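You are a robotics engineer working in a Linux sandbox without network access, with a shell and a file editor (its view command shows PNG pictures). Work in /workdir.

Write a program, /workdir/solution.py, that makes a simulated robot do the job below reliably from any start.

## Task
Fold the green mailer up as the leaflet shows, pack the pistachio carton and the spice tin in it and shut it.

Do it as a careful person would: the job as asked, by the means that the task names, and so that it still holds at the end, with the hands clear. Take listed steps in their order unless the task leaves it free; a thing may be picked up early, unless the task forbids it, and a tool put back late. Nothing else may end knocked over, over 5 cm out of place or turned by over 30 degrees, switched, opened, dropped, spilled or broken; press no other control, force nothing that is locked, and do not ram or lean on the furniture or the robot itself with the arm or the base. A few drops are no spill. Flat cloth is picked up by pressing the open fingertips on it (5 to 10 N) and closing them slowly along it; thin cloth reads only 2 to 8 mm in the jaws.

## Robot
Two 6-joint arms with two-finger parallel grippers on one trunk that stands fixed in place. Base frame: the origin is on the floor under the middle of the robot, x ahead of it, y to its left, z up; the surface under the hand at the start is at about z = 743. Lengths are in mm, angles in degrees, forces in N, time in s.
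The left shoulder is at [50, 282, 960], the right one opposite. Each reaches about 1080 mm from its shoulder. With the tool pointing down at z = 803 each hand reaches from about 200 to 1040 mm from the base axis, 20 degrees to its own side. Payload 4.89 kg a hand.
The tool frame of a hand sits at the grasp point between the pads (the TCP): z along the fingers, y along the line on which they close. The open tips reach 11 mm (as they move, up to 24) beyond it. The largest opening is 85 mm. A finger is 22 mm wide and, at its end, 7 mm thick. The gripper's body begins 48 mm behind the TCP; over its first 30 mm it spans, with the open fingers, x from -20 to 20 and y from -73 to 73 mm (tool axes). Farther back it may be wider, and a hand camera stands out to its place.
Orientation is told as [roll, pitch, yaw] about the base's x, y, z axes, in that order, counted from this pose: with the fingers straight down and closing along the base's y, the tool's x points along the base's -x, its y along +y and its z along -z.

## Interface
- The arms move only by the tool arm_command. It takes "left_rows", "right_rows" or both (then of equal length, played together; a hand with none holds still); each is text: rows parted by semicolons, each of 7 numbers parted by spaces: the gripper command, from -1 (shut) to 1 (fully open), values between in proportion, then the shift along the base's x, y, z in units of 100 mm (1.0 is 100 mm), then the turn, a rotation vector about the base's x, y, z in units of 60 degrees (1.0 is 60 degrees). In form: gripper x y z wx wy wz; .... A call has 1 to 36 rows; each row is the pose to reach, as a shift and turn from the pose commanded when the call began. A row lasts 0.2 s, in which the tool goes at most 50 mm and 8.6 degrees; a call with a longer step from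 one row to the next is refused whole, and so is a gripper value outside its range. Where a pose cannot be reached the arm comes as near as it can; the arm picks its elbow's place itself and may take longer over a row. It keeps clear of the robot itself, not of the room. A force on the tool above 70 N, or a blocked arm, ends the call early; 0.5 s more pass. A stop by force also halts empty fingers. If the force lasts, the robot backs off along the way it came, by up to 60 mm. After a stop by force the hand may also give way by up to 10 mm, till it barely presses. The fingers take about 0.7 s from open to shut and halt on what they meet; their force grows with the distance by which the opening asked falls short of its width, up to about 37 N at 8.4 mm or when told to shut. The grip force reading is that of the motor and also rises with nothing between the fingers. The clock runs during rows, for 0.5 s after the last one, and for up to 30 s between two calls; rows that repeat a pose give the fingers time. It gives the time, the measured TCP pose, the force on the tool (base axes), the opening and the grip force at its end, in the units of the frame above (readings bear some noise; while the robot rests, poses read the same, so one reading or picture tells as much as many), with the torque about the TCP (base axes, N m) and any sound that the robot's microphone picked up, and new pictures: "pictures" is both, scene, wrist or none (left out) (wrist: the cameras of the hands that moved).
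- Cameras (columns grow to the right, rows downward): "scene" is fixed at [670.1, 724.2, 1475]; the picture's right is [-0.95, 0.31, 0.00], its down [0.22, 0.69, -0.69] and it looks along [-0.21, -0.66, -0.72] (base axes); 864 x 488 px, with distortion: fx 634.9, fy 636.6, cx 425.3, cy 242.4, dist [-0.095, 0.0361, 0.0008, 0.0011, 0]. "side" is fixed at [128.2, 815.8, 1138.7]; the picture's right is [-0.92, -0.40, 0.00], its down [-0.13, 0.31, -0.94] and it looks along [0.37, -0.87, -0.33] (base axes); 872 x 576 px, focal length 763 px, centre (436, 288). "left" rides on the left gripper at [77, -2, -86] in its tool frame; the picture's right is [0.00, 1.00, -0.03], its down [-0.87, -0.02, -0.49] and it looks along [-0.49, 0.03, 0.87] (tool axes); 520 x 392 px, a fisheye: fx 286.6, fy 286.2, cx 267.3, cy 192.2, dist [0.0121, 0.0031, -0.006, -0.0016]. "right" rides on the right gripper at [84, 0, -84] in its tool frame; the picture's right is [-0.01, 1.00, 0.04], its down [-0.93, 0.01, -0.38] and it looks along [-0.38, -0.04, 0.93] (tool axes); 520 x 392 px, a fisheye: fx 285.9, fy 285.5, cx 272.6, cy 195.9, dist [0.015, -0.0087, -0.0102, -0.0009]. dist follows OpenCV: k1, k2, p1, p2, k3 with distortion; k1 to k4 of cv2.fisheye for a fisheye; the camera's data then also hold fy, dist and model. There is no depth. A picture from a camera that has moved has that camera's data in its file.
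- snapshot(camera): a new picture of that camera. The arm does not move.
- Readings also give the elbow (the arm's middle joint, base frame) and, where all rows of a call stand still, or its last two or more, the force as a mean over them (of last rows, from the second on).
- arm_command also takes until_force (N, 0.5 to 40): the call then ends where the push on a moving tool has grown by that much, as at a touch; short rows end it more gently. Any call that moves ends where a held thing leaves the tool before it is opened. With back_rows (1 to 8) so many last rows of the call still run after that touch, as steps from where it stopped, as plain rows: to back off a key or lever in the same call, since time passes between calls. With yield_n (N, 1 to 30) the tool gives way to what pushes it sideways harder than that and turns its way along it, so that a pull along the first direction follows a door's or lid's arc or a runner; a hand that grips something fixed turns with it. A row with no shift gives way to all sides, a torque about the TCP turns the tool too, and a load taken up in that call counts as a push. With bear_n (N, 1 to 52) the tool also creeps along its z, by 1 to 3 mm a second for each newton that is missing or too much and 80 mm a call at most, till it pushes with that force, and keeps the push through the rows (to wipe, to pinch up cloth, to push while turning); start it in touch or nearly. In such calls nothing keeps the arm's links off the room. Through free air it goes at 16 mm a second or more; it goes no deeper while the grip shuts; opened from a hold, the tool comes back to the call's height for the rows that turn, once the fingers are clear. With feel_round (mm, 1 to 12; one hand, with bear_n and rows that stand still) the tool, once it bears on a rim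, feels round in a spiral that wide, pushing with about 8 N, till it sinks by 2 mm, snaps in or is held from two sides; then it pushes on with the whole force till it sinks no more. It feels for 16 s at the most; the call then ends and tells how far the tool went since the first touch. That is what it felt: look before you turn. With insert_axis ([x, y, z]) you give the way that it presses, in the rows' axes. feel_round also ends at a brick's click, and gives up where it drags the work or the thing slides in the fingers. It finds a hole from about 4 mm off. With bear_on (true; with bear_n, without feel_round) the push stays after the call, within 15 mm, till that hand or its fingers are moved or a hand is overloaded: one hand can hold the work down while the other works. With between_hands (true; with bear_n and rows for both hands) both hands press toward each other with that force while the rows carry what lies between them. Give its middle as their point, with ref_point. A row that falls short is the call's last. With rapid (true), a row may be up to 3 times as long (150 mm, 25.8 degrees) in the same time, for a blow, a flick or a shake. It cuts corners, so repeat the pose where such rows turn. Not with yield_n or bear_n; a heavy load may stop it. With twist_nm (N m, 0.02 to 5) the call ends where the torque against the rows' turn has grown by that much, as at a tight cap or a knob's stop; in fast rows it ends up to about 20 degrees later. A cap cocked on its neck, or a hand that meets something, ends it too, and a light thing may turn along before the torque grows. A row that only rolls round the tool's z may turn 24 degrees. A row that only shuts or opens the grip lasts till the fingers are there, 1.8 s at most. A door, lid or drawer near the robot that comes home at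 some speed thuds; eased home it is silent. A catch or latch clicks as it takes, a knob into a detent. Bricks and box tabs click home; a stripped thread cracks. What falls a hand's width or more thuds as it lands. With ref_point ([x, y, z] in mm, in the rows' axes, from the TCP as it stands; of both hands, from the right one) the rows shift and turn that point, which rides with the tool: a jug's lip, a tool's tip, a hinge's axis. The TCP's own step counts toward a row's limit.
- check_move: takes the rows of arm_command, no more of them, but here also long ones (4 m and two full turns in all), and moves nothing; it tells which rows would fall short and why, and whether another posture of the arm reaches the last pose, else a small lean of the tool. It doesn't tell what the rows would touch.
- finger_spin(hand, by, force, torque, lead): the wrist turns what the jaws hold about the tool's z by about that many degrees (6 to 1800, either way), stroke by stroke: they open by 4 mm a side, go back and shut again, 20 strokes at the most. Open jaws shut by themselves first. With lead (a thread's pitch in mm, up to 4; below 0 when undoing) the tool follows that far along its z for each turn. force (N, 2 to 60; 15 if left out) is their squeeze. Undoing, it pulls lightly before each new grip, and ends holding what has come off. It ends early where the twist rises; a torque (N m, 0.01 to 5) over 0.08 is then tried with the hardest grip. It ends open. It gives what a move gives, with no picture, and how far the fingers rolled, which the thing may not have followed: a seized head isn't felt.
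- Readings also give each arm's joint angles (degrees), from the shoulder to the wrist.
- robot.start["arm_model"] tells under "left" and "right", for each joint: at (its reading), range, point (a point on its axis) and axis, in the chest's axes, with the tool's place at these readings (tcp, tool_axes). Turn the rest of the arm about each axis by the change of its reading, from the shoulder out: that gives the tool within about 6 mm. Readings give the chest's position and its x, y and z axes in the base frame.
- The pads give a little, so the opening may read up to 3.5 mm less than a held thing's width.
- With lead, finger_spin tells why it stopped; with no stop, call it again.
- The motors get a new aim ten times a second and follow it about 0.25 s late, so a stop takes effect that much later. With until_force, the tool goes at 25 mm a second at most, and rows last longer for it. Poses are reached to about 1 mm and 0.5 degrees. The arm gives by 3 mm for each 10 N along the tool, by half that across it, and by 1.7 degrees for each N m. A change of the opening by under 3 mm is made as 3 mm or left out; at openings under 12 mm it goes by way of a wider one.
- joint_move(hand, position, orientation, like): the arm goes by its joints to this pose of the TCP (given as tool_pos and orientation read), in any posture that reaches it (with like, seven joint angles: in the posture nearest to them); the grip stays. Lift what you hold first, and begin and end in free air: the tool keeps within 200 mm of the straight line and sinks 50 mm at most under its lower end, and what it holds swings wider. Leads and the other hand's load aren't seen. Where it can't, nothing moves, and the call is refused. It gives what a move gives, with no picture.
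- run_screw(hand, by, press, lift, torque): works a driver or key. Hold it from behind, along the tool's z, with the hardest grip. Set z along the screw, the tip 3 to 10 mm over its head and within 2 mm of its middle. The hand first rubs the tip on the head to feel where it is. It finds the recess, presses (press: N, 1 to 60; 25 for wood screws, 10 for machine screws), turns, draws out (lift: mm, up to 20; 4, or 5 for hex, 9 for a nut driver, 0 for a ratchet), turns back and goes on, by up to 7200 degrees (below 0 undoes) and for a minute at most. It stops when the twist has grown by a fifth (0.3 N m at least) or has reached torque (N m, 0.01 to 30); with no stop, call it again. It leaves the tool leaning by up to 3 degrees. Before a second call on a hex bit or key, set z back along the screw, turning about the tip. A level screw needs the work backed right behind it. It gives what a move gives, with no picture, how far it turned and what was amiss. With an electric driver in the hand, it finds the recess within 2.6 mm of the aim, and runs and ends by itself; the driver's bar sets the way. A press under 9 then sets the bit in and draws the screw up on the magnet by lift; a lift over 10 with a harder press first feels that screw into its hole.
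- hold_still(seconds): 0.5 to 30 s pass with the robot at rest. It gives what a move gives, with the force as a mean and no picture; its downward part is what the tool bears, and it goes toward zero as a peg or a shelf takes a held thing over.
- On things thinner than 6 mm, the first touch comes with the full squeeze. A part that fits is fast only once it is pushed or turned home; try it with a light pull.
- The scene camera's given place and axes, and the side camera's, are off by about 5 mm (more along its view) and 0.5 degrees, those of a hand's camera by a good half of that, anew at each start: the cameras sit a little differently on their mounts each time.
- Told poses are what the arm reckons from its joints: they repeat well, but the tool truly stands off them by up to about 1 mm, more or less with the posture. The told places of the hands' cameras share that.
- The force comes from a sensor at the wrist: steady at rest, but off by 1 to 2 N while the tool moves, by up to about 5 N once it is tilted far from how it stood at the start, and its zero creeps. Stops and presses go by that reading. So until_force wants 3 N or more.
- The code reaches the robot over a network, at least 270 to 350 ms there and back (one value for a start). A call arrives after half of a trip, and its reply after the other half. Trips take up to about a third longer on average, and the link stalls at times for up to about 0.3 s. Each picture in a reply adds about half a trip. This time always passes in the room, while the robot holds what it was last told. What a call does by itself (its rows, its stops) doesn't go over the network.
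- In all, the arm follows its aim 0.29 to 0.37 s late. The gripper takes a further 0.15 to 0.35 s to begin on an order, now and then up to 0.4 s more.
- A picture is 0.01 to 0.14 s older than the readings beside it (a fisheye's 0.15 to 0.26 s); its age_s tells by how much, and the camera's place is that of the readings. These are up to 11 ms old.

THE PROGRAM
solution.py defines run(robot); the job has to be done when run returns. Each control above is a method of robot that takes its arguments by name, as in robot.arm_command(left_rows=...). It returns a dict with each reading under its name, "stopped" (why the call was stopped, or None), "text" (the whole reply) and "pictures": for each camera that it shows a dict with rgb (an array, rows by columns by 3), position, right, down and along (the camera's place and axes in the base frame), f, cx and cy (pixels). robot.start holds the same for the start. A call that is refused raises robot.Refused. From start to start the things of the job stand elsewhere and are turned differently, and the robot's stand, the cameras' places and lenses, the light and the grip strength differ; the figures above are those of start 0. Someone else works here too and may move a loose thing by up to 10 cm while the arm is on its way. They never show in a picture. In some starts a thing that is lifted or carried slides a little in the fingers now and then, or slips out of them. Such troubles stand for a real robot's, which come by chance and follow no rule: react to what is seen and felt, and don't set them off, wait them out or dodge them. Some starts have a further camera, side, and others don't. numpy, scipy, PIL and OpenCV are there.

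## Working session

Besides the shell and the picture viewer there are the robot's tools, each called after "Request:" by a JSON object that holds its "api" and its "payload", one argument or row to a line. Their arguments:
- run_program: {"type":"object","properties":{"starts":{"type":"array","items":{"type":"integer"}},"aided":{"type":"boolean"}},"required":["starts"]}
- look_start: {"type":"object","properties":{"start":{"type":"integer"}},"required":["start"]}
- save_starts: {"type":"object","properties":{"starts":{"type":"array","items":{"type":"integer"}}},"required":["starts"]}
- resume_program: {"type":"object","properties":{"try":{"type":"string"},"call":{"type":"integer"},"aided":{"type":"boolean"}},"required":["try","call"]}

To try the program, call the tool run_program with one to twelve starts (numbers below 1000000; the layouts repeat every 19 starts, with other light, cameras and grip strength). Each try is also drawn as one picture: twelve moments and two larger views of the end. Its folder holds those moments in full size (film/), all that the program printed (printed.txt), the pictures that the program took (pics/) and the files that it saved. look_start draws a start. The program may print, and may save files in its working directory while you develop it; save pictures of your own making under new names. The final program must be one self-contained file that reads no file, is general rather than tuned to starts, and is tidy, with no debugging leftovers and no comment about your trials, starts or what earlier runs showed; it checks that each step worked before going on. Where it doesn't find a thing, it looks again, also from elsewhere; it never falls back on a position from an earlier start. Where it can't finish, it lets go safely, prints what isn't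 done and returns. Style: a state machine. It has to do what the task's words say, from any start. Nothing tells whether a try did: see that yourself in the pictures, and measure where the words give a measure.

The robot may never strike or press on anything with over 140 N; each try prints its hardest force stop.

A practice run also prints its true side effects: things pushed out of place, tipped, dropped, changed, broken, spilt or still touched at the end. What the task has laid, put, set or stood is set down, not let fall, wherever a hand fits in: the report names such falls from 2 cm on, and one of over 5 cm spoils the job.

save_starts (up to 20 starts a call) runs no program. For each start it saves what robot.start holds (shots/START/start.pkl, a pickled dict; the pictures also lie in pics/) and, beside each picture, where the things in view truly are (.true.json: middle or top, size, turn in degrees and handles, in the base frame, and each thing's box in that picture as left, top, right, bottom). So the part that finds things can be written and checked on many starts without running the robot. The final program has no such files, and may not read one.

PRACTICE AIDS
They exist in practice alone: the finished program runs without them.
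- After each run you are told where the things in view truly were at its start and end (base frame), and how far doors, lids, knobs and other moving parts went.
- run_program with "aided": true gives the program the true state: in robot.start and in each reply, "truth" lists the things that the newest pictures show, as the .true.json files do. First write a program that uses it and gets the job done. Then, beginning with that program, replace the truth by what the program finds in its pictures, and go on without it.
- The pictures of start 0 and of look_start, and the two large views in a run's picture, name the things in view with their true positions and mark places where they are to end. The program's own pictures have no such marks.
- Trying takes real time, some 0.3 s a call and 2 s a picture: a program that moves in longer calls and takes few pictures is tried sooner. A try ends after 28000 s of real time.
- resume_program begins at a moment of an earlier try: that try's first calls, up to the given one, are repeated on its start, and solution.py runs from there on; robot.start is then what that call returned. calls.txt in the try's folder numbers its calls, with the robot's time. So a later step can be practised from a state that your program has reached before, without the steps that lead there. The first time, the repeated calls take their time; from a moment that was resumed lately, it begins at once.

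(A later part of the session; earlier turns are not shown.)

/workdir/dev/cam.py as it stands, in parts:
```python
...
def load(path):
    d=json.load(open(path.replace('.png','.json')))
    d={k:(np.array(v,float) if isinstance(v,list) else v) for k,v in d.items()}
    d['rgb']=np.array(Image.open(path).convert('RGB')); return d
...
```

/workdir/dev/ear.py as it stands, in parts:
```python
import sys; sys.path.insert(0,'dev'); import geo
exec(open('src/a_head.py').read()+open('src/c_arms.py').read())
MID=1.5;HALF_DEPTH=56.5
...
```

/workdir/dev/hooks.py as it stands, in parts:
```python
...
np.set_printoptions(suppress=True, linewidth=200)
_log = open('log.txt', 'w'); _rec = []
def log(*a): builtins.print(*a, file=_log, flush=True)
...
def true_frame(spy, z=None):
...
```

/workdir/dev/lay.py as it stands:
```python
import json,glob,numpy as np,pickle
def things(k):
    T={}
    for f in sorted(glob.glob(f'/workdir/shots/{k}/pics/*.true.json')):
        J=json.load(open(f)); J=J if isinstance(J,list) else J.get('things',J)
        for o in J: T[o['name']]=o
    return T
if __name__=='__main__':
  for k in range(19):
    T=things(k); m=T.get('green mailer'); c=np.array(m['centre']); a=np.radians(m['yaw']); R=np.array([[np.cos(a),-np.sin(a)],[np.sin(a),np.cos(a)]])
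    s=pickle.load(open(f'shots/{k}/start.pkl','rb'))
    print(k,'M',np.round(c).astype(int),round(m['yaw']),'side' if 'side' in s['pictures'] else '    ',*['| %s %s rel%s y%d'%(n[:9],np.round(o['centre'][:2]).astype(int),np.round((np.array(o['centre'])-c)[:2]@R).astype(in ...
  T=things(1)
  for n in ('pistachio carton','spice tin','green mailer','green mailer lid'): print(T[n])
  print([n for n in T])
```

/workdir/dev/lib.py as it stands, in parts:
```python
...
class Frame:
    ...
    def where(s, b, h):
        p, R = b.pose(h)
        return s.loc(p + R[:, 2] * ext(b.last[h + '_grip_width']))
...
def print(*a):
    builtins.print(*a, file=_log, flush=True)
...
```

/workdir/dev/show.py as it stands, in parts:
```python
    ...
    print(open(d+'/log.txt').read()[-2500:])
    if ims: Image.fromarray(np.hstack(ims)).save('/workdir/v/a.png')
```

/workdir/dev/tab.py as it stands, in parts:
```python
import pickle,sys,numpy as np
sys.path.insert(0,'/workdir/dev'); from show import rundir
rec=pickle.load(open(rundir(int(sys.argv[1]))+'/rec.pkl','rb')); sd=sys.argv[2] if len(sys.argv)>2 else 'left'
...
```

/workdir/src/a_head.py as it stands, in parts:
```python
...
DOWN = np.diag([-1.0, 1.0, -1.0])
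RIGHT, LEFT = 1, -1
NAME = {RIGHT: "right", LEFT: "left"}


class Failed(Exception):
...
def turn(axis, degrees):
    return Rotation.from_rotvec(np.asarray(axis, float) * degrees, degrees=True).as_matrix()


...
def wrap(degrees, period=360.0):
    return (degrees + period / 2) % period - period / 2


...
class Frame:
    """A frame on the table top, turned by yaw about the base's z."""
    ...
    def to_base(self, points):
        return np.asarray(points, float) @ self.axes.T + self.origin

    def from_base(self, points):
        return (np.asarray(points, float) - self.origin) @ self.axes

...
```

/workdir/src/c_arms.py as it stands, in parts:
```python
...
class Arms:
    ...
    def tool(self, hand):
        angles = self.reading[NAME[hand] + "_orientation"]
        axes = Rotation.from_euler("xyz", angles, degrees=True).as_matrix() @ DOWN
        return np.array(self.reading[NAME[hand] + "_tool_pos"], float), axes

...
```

```bash
cd /workdir && cat > src/b_model.py <<'E'
# ---------------------------------------------------------------------------------------------
# The mailer. Its frame lies on the table under the middle of its floor, with y toward the lid.
# ---------------------------------------------------------------------------------------------

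HALF_LENGTH, HALF_DEPTH, WALL, LID, FLAP = 93.2, 56.5, 61.0, 109.4, 56.0
CARD, MID = 3.0, 1.5


def rectangle(x0, x1, y0, y1):
    return [(x0, y0), (x1, y0), (x1, y1), (x0, y1)]


def cut_pattern():
    """For each panel of the flat blank: its parent, a point on its crease, that crease's axis, its outline."""
    flap = [(77.5, 227), (77.5, 263), (75, 273), (68, 280.5), (58, 283)]
    ear = np.array([(90, 59.5), (140, 59.5), (142, 62), (142, 100), (118, 113), (90, 115)])
    wing = [(82, 121), (92, 123), (104, 129), (118, 142), (128, 156), (135, 168), (135, 202), (82, 221)]
    panels = {
        "floor": (None, (0, 0), X, rectangle(-93.2, 93.2, -56.5, 56.5)),
        "front": ("floor", (0, -56.5), -X, rectangle(-90, 90, -117, -56.5)),
        "back": ("floor", (0, 56.5), X, rectangle(-90, 90, 56.5, 117.6)),
        "lid": ("back", (0, 117.6), X, rectangle(-82, 82, 117.6, 227)),
        "flap": ("lid", (0, 227), X, flap + [(-x, y) for x, y in flap[::-1]]),
    }
    for side, name in NAME.items():
        for panel, parent, x, outline in (
                ("front ear", "front", 90, ear * [1, -1]),
                ("back ear", "back", 90, ear),
                ("wing", "lid", 82, wing),
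                ("outer", "floor", 93.2, rectangle(93.2, 154.3, -58, 58)),
                ("top", name + " outer", 154.3, rectangle(154.3, 161.1, -54, 54)),
                ("inner", name + " top", 161.1, [(161.1, -54), (221, -51), (221, 51), (161.1, 54)])):
            panels[name + " " + panel] = (parent, (side * x, 0), -side * Y, np.array(outline) * [side, 1])
    return panels


def along_outline(outline, spacing):
    corners = np.array(outline, float)
    points = []
    for a, b in zip(corners, np.roll(corners, -1, axis=0)):
        count = max(1, round(np.linalg.norm(b - a) / spacing))
        points += [a + (b - a) * (index + 0.5) / count for index in range(count)]
    return points


def at_heights(points, *heights):
    return np.array([(*point, height) for height in heights for point in points])


PANELS = cut_pattern()
CREASES = list(PANELS)[1:]
CORNERS = {name: at_heights(panel[3], 0, CARD) for name, panel in PANELS.items()}
EDGES = {name: at_heights(along_outline(panel[3], 5), 0, CARD) for name, panel in PANELS.items()}


def frame_of(shape):
    """A shape holds the mailer's x, y, z and yaw and the angle of each crease."""
    return Frame([shape["x"], shape["y"], shape["z"]], shape["yaw"])


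def panel_places(shape):
    """For each panel, the axes and shift that take its points from the flat blank to the base frame."""
    frame = frame_of(shape)
    places = {"floor": (frame.axes, frame.origin)}
    bends = turn([PANELS[name][2] * shape[name] for name in CREASES], 1)
    for name, bend in zip(CREASES, bends):
        axes, shift = places[PANELS[name][0]]
        hinge = np.array([*PANELS[name][1], MID])
        places[name] = (axes @ bend, axes @ (hinge - bend @ hinge) + shift)
    return places


def placed(places, points):
    return [points[name] @ axes.T + shift for name, (axes, shift) in places.items()]


E
cat > src/d_eyes.py <<'E'
# ---------------------------------------------------------------------------------------------
# The cameras
# ---------------------------------------------------------------------------------------------

NOMINAL_TABLE = 743.0
MOUNT = ("right", "down", "along", "pitch", "yaw", "roll", "bleed")
MOUNT_DOUBT = (3.0, 3.0, 3.0, 0.3, 0.3, 0.3, 0.5)


def sample(image, pixels):
    pixels = np.asarray(pixels, np.float32)
    if pixels.ndim == 2:
        return sample(image, pixels[None])[0]
    return cv2.remap(image, pixels, None, cv2.INTER_LINEAR, borderMode=cv2.BORDER_REPLICATE)


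def disc(radius):
    return cv2.getStructuringElement(cv2.MORPH_ELLIPSE, (2 * round(radius) + 1,) * 2)


def signed_distance(mask):
    """Distance from the mask's edge, positive outside, stacked with its gradient."""
    inside = cv2.distanceTransform(mask, cv2.DIST_L2, 5)
    outside = cv2.distanceTransform(1 - mask, cv2.DIST_L2, 5)
    distance = cv2.GaussianBlur(np.where(mask, 0.5 - inside, outside - 0.5), (0, 0), 1.0)
    down, right = np.gradient(cv2.GaussianBlur(distance, (0, 0), 2.5))
    return np.dstack([distance, right, down])


def greenness(rgb):
    red, green, blue = np.moveaxis(rgb, -1, 0)
    return (green - np.maximum(red, 0.92 * blue)) / (green + red + 12)


def redness(rgb):
    red, green, _ = np.moveaxis(rgb, -1, 0)
    return (red - green) / (green + red + 30)


class View:
    """A picture, enlarged to twice its size, with the green card marked in it."""

    def __init__(self, camera, picture, tool=None):
        self.camera, self.picture, self.tool = camera, picture, tool
        self.position = np.array(picture["position"], float)
        self.axes = np.array([picture["right"], picture["down"], picture["along"]], float).T
        rgb = cv2.GaussianBlur(np.asarray(picture["rgb"], np.float32), (0, 0), 0.7)
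        self.rgb = cv2.resize(rgb, None, fx=2, fy=2)
        self.green = self.green_mask()
        self.distance = signed_distance(self.green)

    def green_mask(self):
        rough = cv2.morphologyEx((greenness(self.rgb) > 0.06).astype(np.uint8), cv2.MORPH_OPEN, disc(2))
        chroma = self.rgb[..., 1] - np.maximum(0.85 * self.rgb[..., 0], 0.8 * self.rgb[..., 2])
        half_way = (cv2.dilate(chroma, disc(6)) + cv2.erode(chroma, disc(6))) / 2
        mask = cv2.erode(rough, disc(2)) | (cv2.dilate(rough, disc(4)) & (chroma > half_way))
        return cv2.morphologyEx(mask, cv2.MORPH_CLOSE, disc(3))

    def project(self, points, mounts):
        offset = np.array([mounts.get((self.camera, key), 0.0) for key in MOUNT])
        local = (points - self.position) @ self.axes - offset[:3]
        x, y, z = np.moveaxis(local - np.cross(np.radians(offset[3:6]), local), -1, 0)
        k = self.picture.get("dist")
        if self.picture.get("model") == "fisheye":
            radius = np.hypot(x, y) + 1e-9
            angle = np.arctan2(radius, z)
            scale = angle * np.polyval([*k[::-1], 1], np.minimum(angle, 1.15) ** 2) / radius
            x, y = x * scale, y * scale
        else:
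            x, y = x / np.maximum(z, 1), y / np.maximum(z, 1)
            if k is not None:
                square = np.minimum(x * x + y * y, 1.0)
                scale = np.polyval([k[4], k[1], k[0], 1], square) + 2 * (k[2] * y + k[3] * x) * (square < 1)
                x, y = x * scale + k[3] * square, y * scale + k[2] * square
        focal = [self.picture["f"], self.picture.get("fy") or self.picture["f"]]
        return 2 * (np.stack([x, y], -1) * focal + [self.picture["cx"], self.picture["cy"]]) + 0.5

    def shows(self, points, pixels):
        """Whether the points lie in the picture and clear of the camera's own open fingers."""
        rays = points - self.position
        inside = np.all((pixels > 8) & (pixels < np.array(self.green.shape[::-1]) - 8), axis=-1)
        inside &= rays @ self.axes[:, 2] > 0.52 * np.linalg.norm(rays, axis=-1)
        if self.tool is None:
            return inside
        origin, rays = (self.position - self.tool[0]) @ self.tool[1], rays @ self.tool[1]
        _, y, z = np.moveaxis(origin + rays * (12 - origin[0]) / np.minimum(rays[..., :1], -1e-3), -1, 0)
        return inside & (z > np.where((abs(y) > 29) & (abs(y) < 85), 17, -42))

    def faces(self, places, mounts):
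        """The outline, in pixels, of the face that each panel turns to the camera."""
        corners = placed(places, CORNERS)
        halves = [np.split(points, 2)[int(axes[:, 2] @ (self.position - points[0]) > 0)]
                  for points, (axes, _) in zip(corners, places.values())]
        return np.split(self.project(np.vstack(halves), mounts), np.cumsum([len(half) for half in halves])[:-1])

    def silhouette(self, places, mounts, shrink=1):
        mask = np.zeros_like(self.green[::shrink, ::shrink])
        for outline in self.faces(places, mounts):
            cv2.fillPoly(mask, [np.round(outline * 16 / shrink).astype(np.int32)], 1, shift=4)
        return mask


class Plan:
    """A level grid of points in a frame, on which pictures are laid out as if seen from above."""

    def __init__(self, frame, xs, ys, pitch, height=0.0):
        x, y = np.meshgrid(np.arange(*xs, pitch), np.arange(*ys, pitch))
        self.local = np.dstack([x, y, np.full(x.shape, float(height))])
        self.points = frame.to_base(self.local)
        self.pitch = pitch

    def colours(self, view, mounts):
        pixels = view.project(self.points, mounts)
        return sample(view.rgb, pixels), view.shows(self.points, pixels)


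class Eyes:
    """Keeps the estimate of the mailer's shape and of how the cameras sit on their mounts."""

    def __init__(self):
        self.shape = dict.fromkeys(["x", "y", "yaw", *CREASES], 0.0) | {"z": NOMINAL_TABLE}
        self.mounts = {}

    def find_blank(self, views):
        """Searches the whole table for the flat blank. Returns how well it matches, up to 1."""
        plan = Plan(Frame([0, 0, self.shape["z"]], 0), (100, 1200), (-850, 850), 5, CARD)
        green, seen = np.zeros((2, *plan.points.shape[:2]), bool)
        for view in views:
            rgb, shown = plan.colours(view, self.mounts)
            green |= shown & (greenness(rgb) > 0.06)
            seen |= shown & (redness(rgb) > 0.02)
        votes = np.where(green, 1.0 - 0.5 * seen, -1.0 * seen).astype(np.float32)
        best = (-1.0,)
        for yaw in range(-270, 90, 4):
            blank = np.zeros((131, 131), np.uint8)
            for panel in PANELS.values():
                outline = np.array(panel[3]) @ turn(Z, yaw)[:2, :2].T / plan.pitch + 65
                cv2.fillPoly(blank, [np.round(outline).astype(np.int32)], 1)
            template = 2 * blank.astype(np.float32) - cv2.dilate(blank, disc(6))
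            _, match, _, (column, row) = cv2.minMaxLoc(cv2.filter2D(votes, -1, template / abs(template).sum()))
            best = max(best, (match, *plan.points[row, column, :2], yaw))
        self.shape.update(zip(("x", "y", "yaw"), best[1:]))
        return best[0]

    def search(self, views, ranges):
        """Tries the given values of the shape, one name after the other, for the best cover of green."""
        votes = [2.0 * view.green[::4, ::4] - 1 for view in views]

        def cover(shape):
            places = panel_places(shape)
            return sum(vote[view.silhouette(places, self.mounts, 4) > 0].sum() for view, vote in zip(views, votes))

        expected = dict(self.shape)
        for _ in range(3):
            before = dict(self.shape)
            for name, values in ranges.items():
                self.shape[name] = max([self.shape[name], *values], key=lambda value: (
                    cover(self.shape | {name: value}) - 0.4 * abs(value - expected[name])))
            if self.shape == before:
                break

    def fit(self, views, doubts):
        """Moves the model's outline onto the edge of the green.

        doubts names the values of the shape and of the mounts that may change, and by about how
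        much. Returns the share of the outline that lies on such an edge.
        """
        names, scale = list(doubts), np.array(list(doubts.values()))
        start = np.array([(self.shape | self.mounts).get(name, 0.0) for name in names])
        change = np.zeros(len(names))

        def model(trial):
            values = self.shape | self.mounts | dict(zip(names, start + trial * scale))
            places = panel_places(values)
            return values, places, np.vstack(placed(places, EDGES))

        for tolerance in (24, 16, 10, 7, 5, 4, 3, 3, 3):
            values, places, points = model(change)
            nudged = [model(change + 0.01 * step) for step in np.eye(len(names))]
            normal, gradient, matched = np.eye(len(names)), change.copy(), []
            for view in views:
                pixels = view.project(points, values)
                outline = cv2.morphologyEx(view.silhouette(places, values), cv2.MORPH_CLOSE, disc(5))
                own = sample(signed_distance(outline), pixels)
                facing = np.concatenate([
                    (EDGES[name][:, 2] > 0) == (axes[:, 2] @ (view.position - shift) > 0)
                    for name, (axes, shift) in places.items()])
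                use = facing & view.shows(points, pixels) & (own[:, 0] > -1.5)
                if not use.any():
                    continue
                found, outward = sample(view.distance, pixels[use]), own[use, 1:]
                bleed = (view.camera, "bleed")
                error = found[:, 0] + values.get(bleed, 0.0)
                agrees = np.sum(found[:, 1:] * outward, axis=1) > 0.6
                weight = agrees * np.clip(1 - (error / tolerance) ** 2, 0, 1) ** 2 / (0.8 * tolerance) ** 2
                slopes = np.array([np.sum((view.project(moved[use], other) - pixels[use]) * outward, axis=1)
                                   + other.get(bleed, 0.0) - values.get(bleed, 0.0)
                                   for other, _, moved in nudged]) / 0.01
                normal += slopes * weight @ slopes.T
                gradient += slopes * weight @ error
                matched += list(agrees & (abs(error) < 4))
                self.debug[view] = (pixels[use], error, weight)
            change -= np.linalg.solve(normal, gradient)
        for name, value in zip(names, start + change * scale):
            (self.shape if name in self.shape else self.mounts)[name] = value
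        return np.mean(matched) if matched else 0.0

    debug = {}

    def calibrate(self, views, height_doubt):
        """Fits the flat blank and the cameras' mounts together."""
        doubts = {"x": 30, "y": 30, "z": height_doubt, "yaw": 10}
        for view in views:
            looser = 1 if view.tool else 2
            doubts.update({(view.camera, key): looser * doubt for key, doubt in zip(MOUNT, MOUNT_DOUBT)})
        return self.fit(views, doubts)

    def find_table_edge(self, views):
        """The frame that lies on the table's front edge, straight before the mailer, or None."""
        centre = frame_of(self.shape).origin
        best = (0.06, None)
        for yaw in np.arange(-135, -44, 1.0):
            frame = Frame(centre, yaw)
            plan = Plan(frame, (-480, 480), (-340, -95), 4)
            total = count = 0
            for view in views:
                rgb, shown = plan.colours(view, self.mounts)
                shown &= (plan.points[..., 0] > 190) & (greenness(rgb) < 0.04)
                level = np.log(rgb + 10)
                step = np.linalg.norm(level[3:] - level[:-3], axis=2) / 1.7
                both = shown[3:] & shown[:-3] & (redness(rgb[3:]) > 0)
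                total += (np.minimum(step, 0.25) * both).sum(axis=1)
                count += both.sum(axis=1)
            score = total / (count + 60)
            if score.max() > best[0]:
                best = (score.max(), frame.moved(y=plan.local[score.argmax(), 0, 1] + 1.5 * plan.pitch))
        self.edge_score = best[0]
        return best[1]


E
cat > dev/vis.py <<'E'
import sys,pickle,time,glob,json
sys.path.insert(0,'/workdir/dev')
exec(''.join(open(f).read() for f in sorted(glob.glob('/workdir/src/[a-y]_*.py'))))
exec(open('/workdir/dev/hooks.py').read().replace("open('log.txt', 'w')","sys.stdout"))
import lay
from PIL import Image
def toolof(s,n): return (np.array(s[n+'_tool_pos']),Rotation.from_euler('xyz',s[n+'_orientation'],degrees=True).as_matrix()@DOWN) if n in('left','right') else None
def tframe(T):
    class S: now={k.replace('green mailer ',''):v for k,v in T.items()}
    return true_frame(S)
def overlay(e,v,scale=.5):
    im=np.clip(v.rgb,0,255).astype(np.uint8).copy()
    im[np.abs(v.distance[...,0])<.6]=(255,255,0)
    if v in e.debug:
        for p,er,w in zip(*e.debug[v]): cv2.circle(im,tuple(np.round(p).astype(int)),2,(0,0,255) if w>0 else (255,0,0),-1)
    return cv2.resize(im,None,fx=scale,fy=scale,interpolation=cv2.INTER_AREA)
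def save(ims,cols):
    h=max(i.shape[0] for i in ims); w=max(i.shape[1] for i in ims); W=np.zeros((h*((len(ims)+cols-1)//cols),w*cols,3),np.uint8)
    for k,i in enumerate(ims): W[k//cols*h:k//cols*h+i.shape[0],k%cols*w:k%cols*w+i.shape[1]]=i
    Image.fromarray(W).save('/workdir/v/a.png')
E
cat > dev/t1.py <<'E'
exec(open('/workdir/dev/vis.py').read())
ims=[]
for k in range(19):
    s=pickle.load(open(f'shots/{k}/start.pkl','rb')); t0=time.time()
    V=[View(n,s['pictures'][n],toolof(s,n)) for n in ('left','right','scene')]
    e=Eyes(); m=e.find_blank(V); t=tframe(lay.things(k)); f0=frame_of(e.shape); t1=time.time()
    q=e.calibrate(V,8); f=frame_of(e.shape); t2=time.time()
    ed=e.find_table_edge(V)
    print(k,'%.2f %.2f'%(m,q),np.round(t.from_base(f0.origin)),np.round(t.from_base(f.origin),1),round(f.yaw-t.yaw,1),'edge',ed and (ed.yaw,round(ed.from_base(f.origin)[1]),round(e.edge_score,2)),'%.1f %.1f %.1f'%(t1-t0,t2-t1,time.time()-t2))
    im=overlay(e,V[2],1)
    if ed: cv2.polylines(im,[V[2].project(ed.to_base([[x,0,0] for x in range(-400,401,40)]),e.mounts).astype(np.int32)],False,(255,0,255),3)
    ims.append(cv2.resize(im,None,fx=.22,fy=.22,interpolation=cv2.INTER_AREA))
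save(ims,4)
E
python3 dev/t1.py
```

```text
0 0.86 0.95 [-7.  7.  0.] [-0.3  1.5 -2.8] 0.2 edge (-90.0, 186, np.float64(0.18)) 0.6 0.8 0.6
1 0.92 0.99 [-2. -4. -7.] [ 0.3  0.  -2.8] 0.0 edge (-79.0, 194, np.float64(0.14)) 0.6 0.8 0.6
2 0.91 0.96 [-1. -1.  4.] [-1.9 -0.   4. ] 0.1 edge (-81.0, 230, np.float64(0.2)) 0.5 0.7 0.6
3 0.94 0.99 [-0.  0. -4.] [-0.7  1.2 -0.2] -0.2 edge (-93.0, 190, np.float64(0.19)) 0.5 0.8 0.6
4 0.91 0.99 [-5.  4.  1.] [-0.5 -0.3  0.1] -0.2 edge (-88.0, 158, np.float64(0.2)) 0.6 0.8 0.6
5 0.92 0.98 [ 1. -2.  7.] [ 2.7 -1.4 -2.2] -0.2 edge (-80.0, 178, np.float64(0.23)) 0.5 0.7 0.6
6 0.92 0.97 [ 2.  4. -3.] [ 0.   0.4 -2. ] 0.1 edge (-58.0, 154, np.float64(0.22)) 0.5 0.7 0.6
7 0.90 0.99 [ 5. -3. 10.] [-0.2  1.   0.9] 0.2 edge (-100.0, 190, np.float64(0.22)) 0.5 0.7 0.6
8 0.91 0.99 [-7. -2.  1.] [-0.5 -0.1 -2.5] -0.1 edge (-59.0, 198, np.float64(0.22)) 0.5 0.7 0.6
9 0.92 0.99 [-3. -4. -4.] [ 0.   0.7 -4.5] 0.0 edge (-88.0, 182, np.float64(0.19)) 0.5 0.7 0.6
10 0.89 0.94 [2. 2. 3.] [ 2.5  1.4 -1.4] 0.3 edge (-75.0, 158, np.float64(0.2)) 0.5 0.8 0.6
11 0.90 0.97 [-4. -5.  9.] [-0.9  1.1  0.9] -0.0 edge (-99.0, 234, np.float64(0.22)) 0.5 0.7 0.6
12 0.90 0.98 [  2. -14.  -3.] [ 1.8 -1.9 -4. ] 0.2 edge (-101.0, 142, np.float64(0.22)) 0.5 0.7 0.6
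13 0.90 0.98 [ 3. -0. -6.] [ 1.9 -1.3 -3.6] 0.1 edge (-92.0, 138, np.float64(0.21)) 0.6 0.7 0.6
14 0.93 0.98 [ 3. -1.  7.] [0.3 1.5 0.5] 0.1 edge (-100.0, 166, np.float64(0.19)) 0.5 0.7 0.6
15 0.87 0.95 [-15.  -1.  13.] [-1.2  0.4 -0.1] -0.3 edge (-96.0, 174, np.float64(0.21)) 0.5 0.7 0.6
16 0.90 0.98 [ 9.  4. -6.] [ 2.1  2.1 -1.6] 0.1 edge (-100.0, 210, np.float64(0.17)) 0.5 0.7 0.6
17 0.88 0.99 [ 7. -2. 10.] [ 1.9 -0.9 -1.7] -0.0 edge (-97.0, 146, np.float64(0.21)) 0.6 0.8 0.6
18 0.92 0.98 [ 1. -0. -5.] [ 0.1 -3.  -0.8] -0.1 edge (-89.0, 166, np.float64(0.22)) 0.5 0.7 0.6
```

View /workdir/v/a.png

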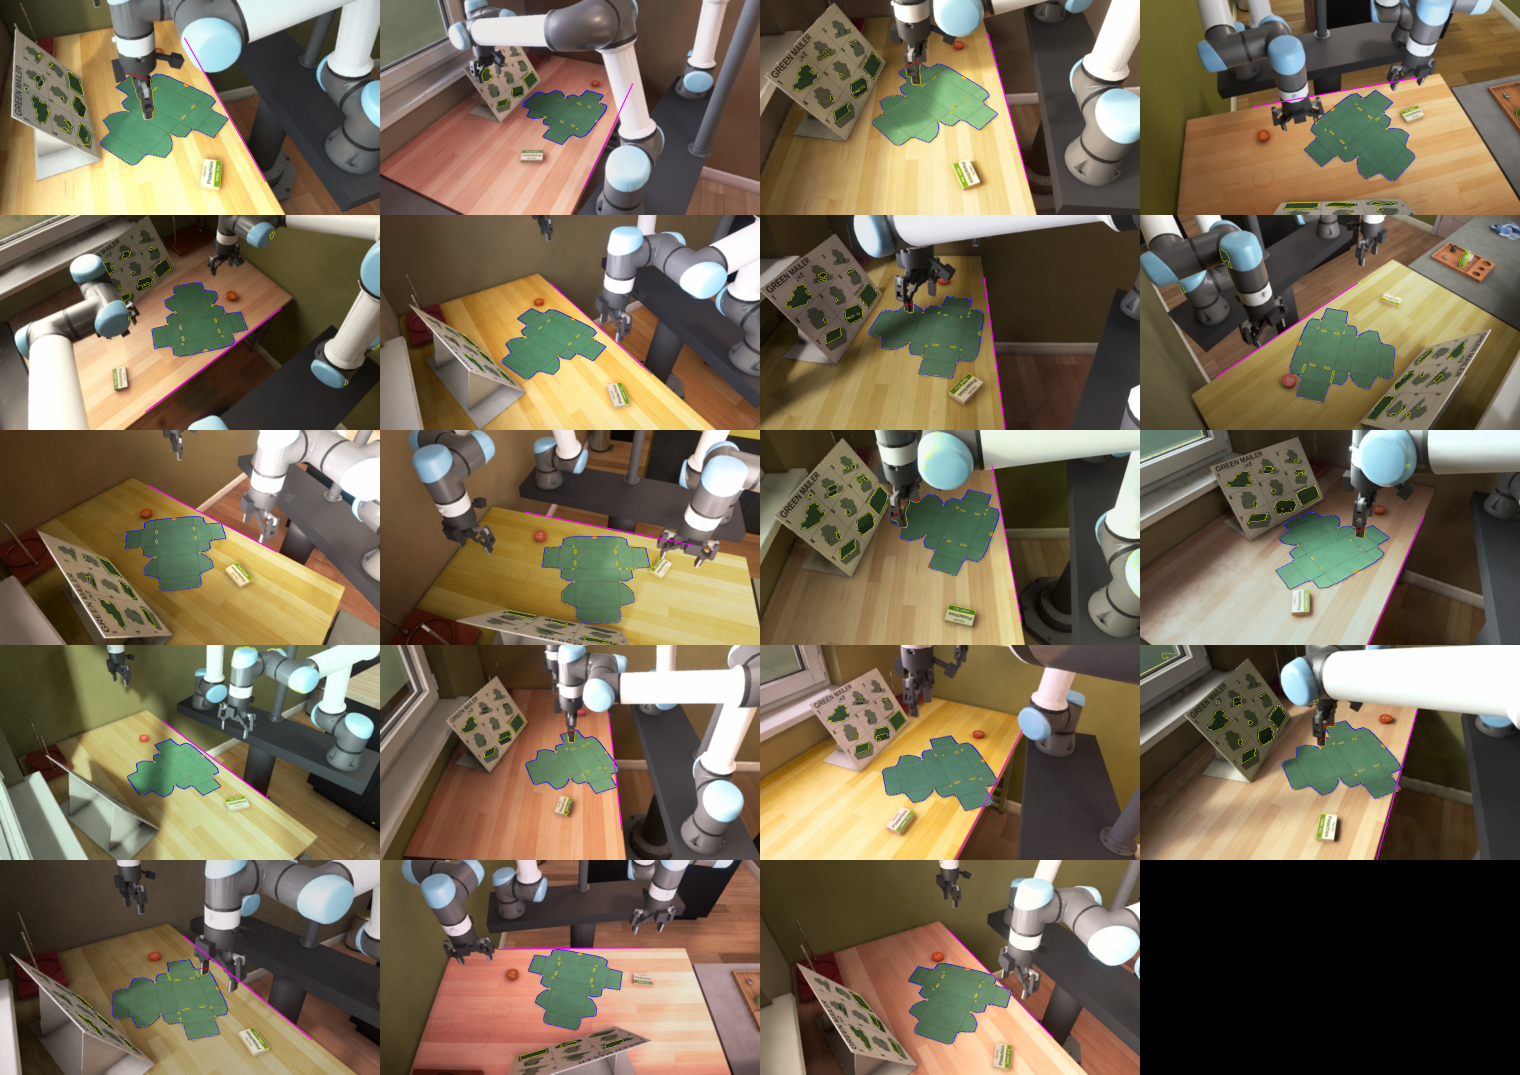

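```bash
cd /workdir && cat > dev/t2.py <<'E'
exec(open('/workdir/dev/vis.py').read())
ims=[]
for item,cams in (('pistachio carton',('left','scene')),('spice tin',('right','scene'))):
  for c in cams:
    for k in range(19):
        s=pickle.load(open(f'shots/{k}/start.pkl','rb')); o=lay.things(k)[item]
        v=View(c,s['pictures'][c],toolof(s,c)); p=Plan(Frame([*o['centre'][:2],o['foot_top_z'][1]],o['yaw']),(-75,75),(-60,60),1)
        rgb,sh=p.colours(v,{}); rgb[~sh]*=.5; ims.append(rgb[::-1].astype(np.uint8))
    ims.append(ims[-1]*0)
save(ims,10)
E
python3 dev/t2.py
```

```text
(no output)
```

View /workdir/v/a.png

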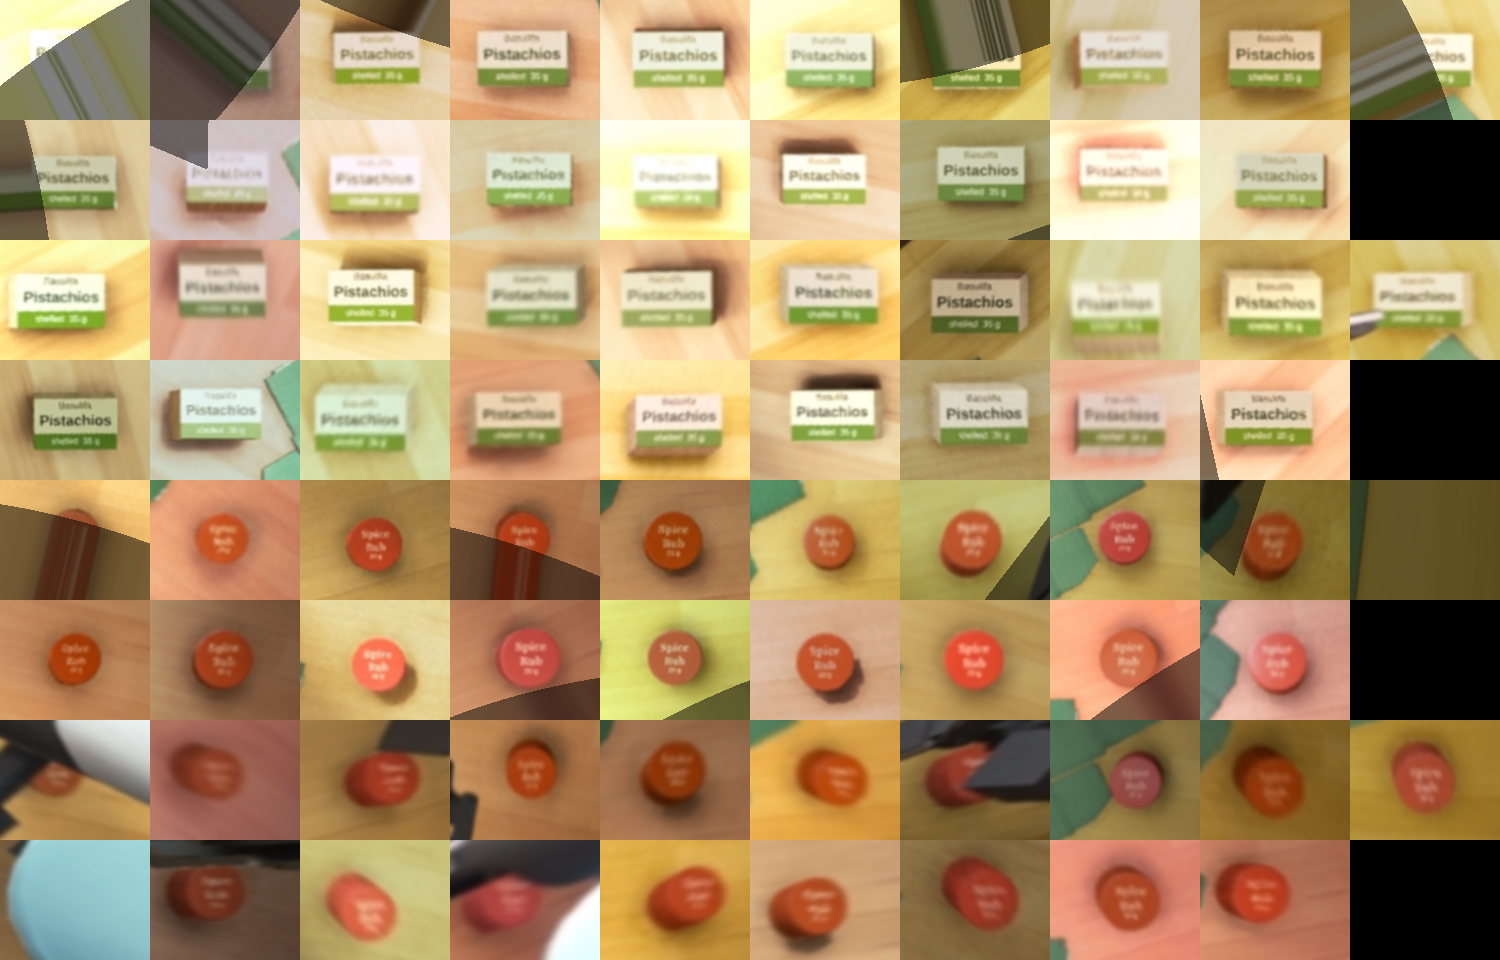

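```bash
cd /workdir && python3 - <<'E'
s=open('src/d_eyes.py').read()
s=s.replace('''class View:''','''def paleness(rgb):
    return 0.3 * np.log(rgb[..., 0] + rgb[..., 2] + 20)


def carton_look(x, y):
    """The carton from above, as (colour measure, expected pattern, where it applies)."""
    top = (abs(x) < 43) & (abs(y) < 26.5)
    band, title = top & (y < -9.5), (abs(x) < 36) & (abs(y - 3) < 5)
    return [(greenness, band + 0.3 * top, (abs(x) < 53) & (abs(y) < 35)),
            (paleness, -1.0 * band - 0.4 * title, (abs(x) < 40) & (abs(y) < 24))]


def tin_look(x, y):
    radius = np.hypot(x, y)
    return [(redness, np.interp(radius, [12, 20, 25, 31], [0.8, 1, 1, 0]), radius < 42)]


LOOKS = {CARTON: carton_look, TIN: tin_look}


def correlation(image, pattern, where):
    """Normalised correlation, which stays low where the image has little contrast."""
    mean = (where / where.sum()).astype(np.float32)
    kernel = (mean * (pattern - pattern[where].mean()) / pattern[where].std()).astype(np.float32)
    variance = cv2.filter2D(image ** 2, -1, mean) - cv2.filter2D(image, -1, mean) ** 2
    return cv2.filter2D(image, -1, kernel) / np.sqrt(np.maximum(variance, 0) + 0.015 ** 2)


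class View:''')
s=s.replace('''    def find_table_edge(''','''    def find_item(self, views, item, frame, xs, ys, height=ITEM_HEIGHT):
        """The frame of the carton or the tin within that part of the table, or None."""
        yaws = np.arange(0, 360, 12) if item == CARTON else [0]
        match, found = self.match_item(views, item, Plan(frame, xs, ys, 3, height), frame, yaws)
        yaws = np.arange(-12, 13, 2) if item == CARTON else [0]
        match, found = self.match_item(views, item, Plan(found, (-75, 75), (-60, 60), 1, height), found, yaws)
        self.item_score = match
        return found if match > 0.5 else None

    def match_item(self, views, item, plan, frame, yaws):
        ticks = np.arange(-(66 // plan.pitch), 66 // plan.pitch + 1) * plan.pitch
        grid = np.array(np.meshgrid(ticks, ticks))
        looks = [LOOKS[item](*np.tensordot(turn(Z, -yaw)[:2, :2], grid, 1)) for yaw in yaws]
        total, count = np.zeros((len(yaws), *plan.points.shape[:2])), 0.1
        for view in views:
            rgb, shown = plan.colours(view, self.mounts)
            mailer = cv2.dilate(view.silhouette(panel_places(self.shape), self.mounts), disc(3))
            mailer = sample(mailer, view.project(plan.points, self.mounts)) > 0
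            if height <= ITEM_HEIGHT and (shown & ~mailer).any():
                rgb[mailer] = np.median(rgb[shown & ~mailer], axis=0)
            whole = cv2.erode(shown.astype(np.uint8), disc(30 / plan.pitch))
            images = [measure(rgb) for measure, _, _ in looks[0]]
            for index, look in enumerate(looks):
                scores = [correlation(image, *part[1:]) for image, part in zip(images, look)]
                total[index] += whole * np.mean(scores, axis=0)
            count = count + whole
        score = total / count
        index, row, column = np.unravel_index(score.argmax(), score.shape)
        return score.max(), frame.moved(*plan.local[row, column, :2], yaws[index])

    def find_table_edge(''')
s=s.replace('NOMINAL_TABLE = 743.0','NOMINAL_TABLE, ITEM_HEIGHT = 743.0, 16.0')
open('src/d_eyes.py','w').write(s)
s=open('src/a_head.py').read()
s=s.replace('LEFT: "left"}\n','LEFT: "left"}\nCARTON, TIN = "pistachio carton", "spice tin"\n')
open('src/a_head.py','w').write(s)
E
cat > dev/t1.py <<'E'
exec(open('/workdir/dev/vis.py').read())
for k in range(19):
    s=pickle.load(open(f'shots/{k}/start.pkl','rb')); T=lay.things(k)
    V=[View(n,s['pictures'][n],toolof(s,n)) for n in ('left','right','scene')]
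    e=Eyes(); e.find_blank(V); e.calibrate(V,8); ed=e.find_table_edge(V); out=''; t0=time.time()
    for it in (CARTON,TIN):
        f=e.find_item(V,it,ed,(-560,500),(-30,450)); o=T[it]
        out+=' | %.2f '%e.item_score+('%s %.0f'%(np.round(f.origin-o['centre'])[:2],wrap(f.yaw-o['yaw'])*(it==CARTON)) if f else 'none')+' at %s'%np.round(ed.from_base(o['centre'])[:2])
    print(k,out,round(time.time()-t0,1))
E
python3 dev/t1.py
```

```text
Traceback (most recent call last):
  File "/workdir/dev/t1.py", line 7, in <module>
    f=e.find_item(V,it,ed,(-560,500),(-30,450)); o=T[it]
  File "<string>", line 534, in find_item
  File "<string>", line 549, in match_item
NameError: name 'height' is not defined
```

```bash
cd /workdir && sed -i 's/if height <= ITEM_HEIGHT and/if plan.height <= ITEM_HEIGHT and/; s/        self.pitch = pitch$/        self.pitch, self.height = pitch, height/' src/d_eyes.py && python3 dev/t1.py
```

```text
0  | 0.77 [-0.  3.] 1 at [-329.  146.] | 0.62 [-16.  -2.] -0 at [310. 155.] 1.9
1  | 0.72 [ 2. -2.] 0 at [-341.  248.] | 0.69 [-1.  0.] -0 at [299. 196.] 1.8
2  | 0.78 [-2.  1.] 1 at [-362.  180.] | 0.81 [-2.  3.] 0 at [293. 153.] 1.8
3  | 0.80 [1. 3.] 0 at [-269.  201.] | 0.85 [3. 1.] -0 at [369. 167.] 1.8
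4  | 0.63 [  48. -887.] -156 at [-411.  176.] | 0.82 [-2.  1.] 0 at [249. 206.] 1.7
5  | 0.82 [-0. -2.] 0 at [-403.  176.] | 0.76 [-1. -2.] 0 at [241. 153.] 1.7
6  | 0.79 [1. 0.] -1 at [-269.   95.] | 0.47 none at [349. 187.] 1.7
7  | 0.70 [-0.  4.] 0 at [-417.  210.] | 0.84 [2. 1.] -0 at [198. 207.] 1.7
8  | 0.78 [-2.  1.] 0 at [-337.  207.] | 0.69 [-0. -4.] -0 at [207. 189.] 1.8
9  | 0.76 [3. 0.] -1 at [-267.  166.] | 0.67 [4. 1.] -0 at [266. 138.] 1.8
10  | 0.80 [ 0. -2.] 0 at [-376.  183.] | 0.56 [-1.  1.] -0 at [280. 213.] 1.9
11  | 0.63 [ 3. -1.] 0 at [-247.  228.] | 0.74 [-0.  1.] -0 at [333. 190.] 1.8
12  | 0.72 [-2. -1.] -1 at [-342.  133.] | 0.74 [-2. -1.] -0 at [302. 193.] 1.9
13  | 0.78 [ 0. -1.] 1 at [-300.  226.] | 0.63 [-1. 19.] 0 at [384. 165.] 1.8
14  | 0.72 [1. 2.] -1 at [-321.  203.] | 0.77 [2. 0.] 0 at [248. 169.] 1.8
15  | 0.76 [1. 2.] -1 at [-349.  161.] | 0.74 [-2.  1.] 0 at [257. 123.] 1.8
16  | 0.82 [ 1. -1.] 0 at [-310.  164.] | 0.75 [ 1. -4.] -0 at [287. 214.] 1.9
17  | 0.62 [-1. -0.] 1 at [-315.  202.] | 0.63 [-1. -2.] 0 at [295. 166.] 1.8
18  | 0.77 [-2. -1.] -1 at [-368.  210.] | 0.67 [-3. -4.] 0 at [209. 163.] 1.9
```

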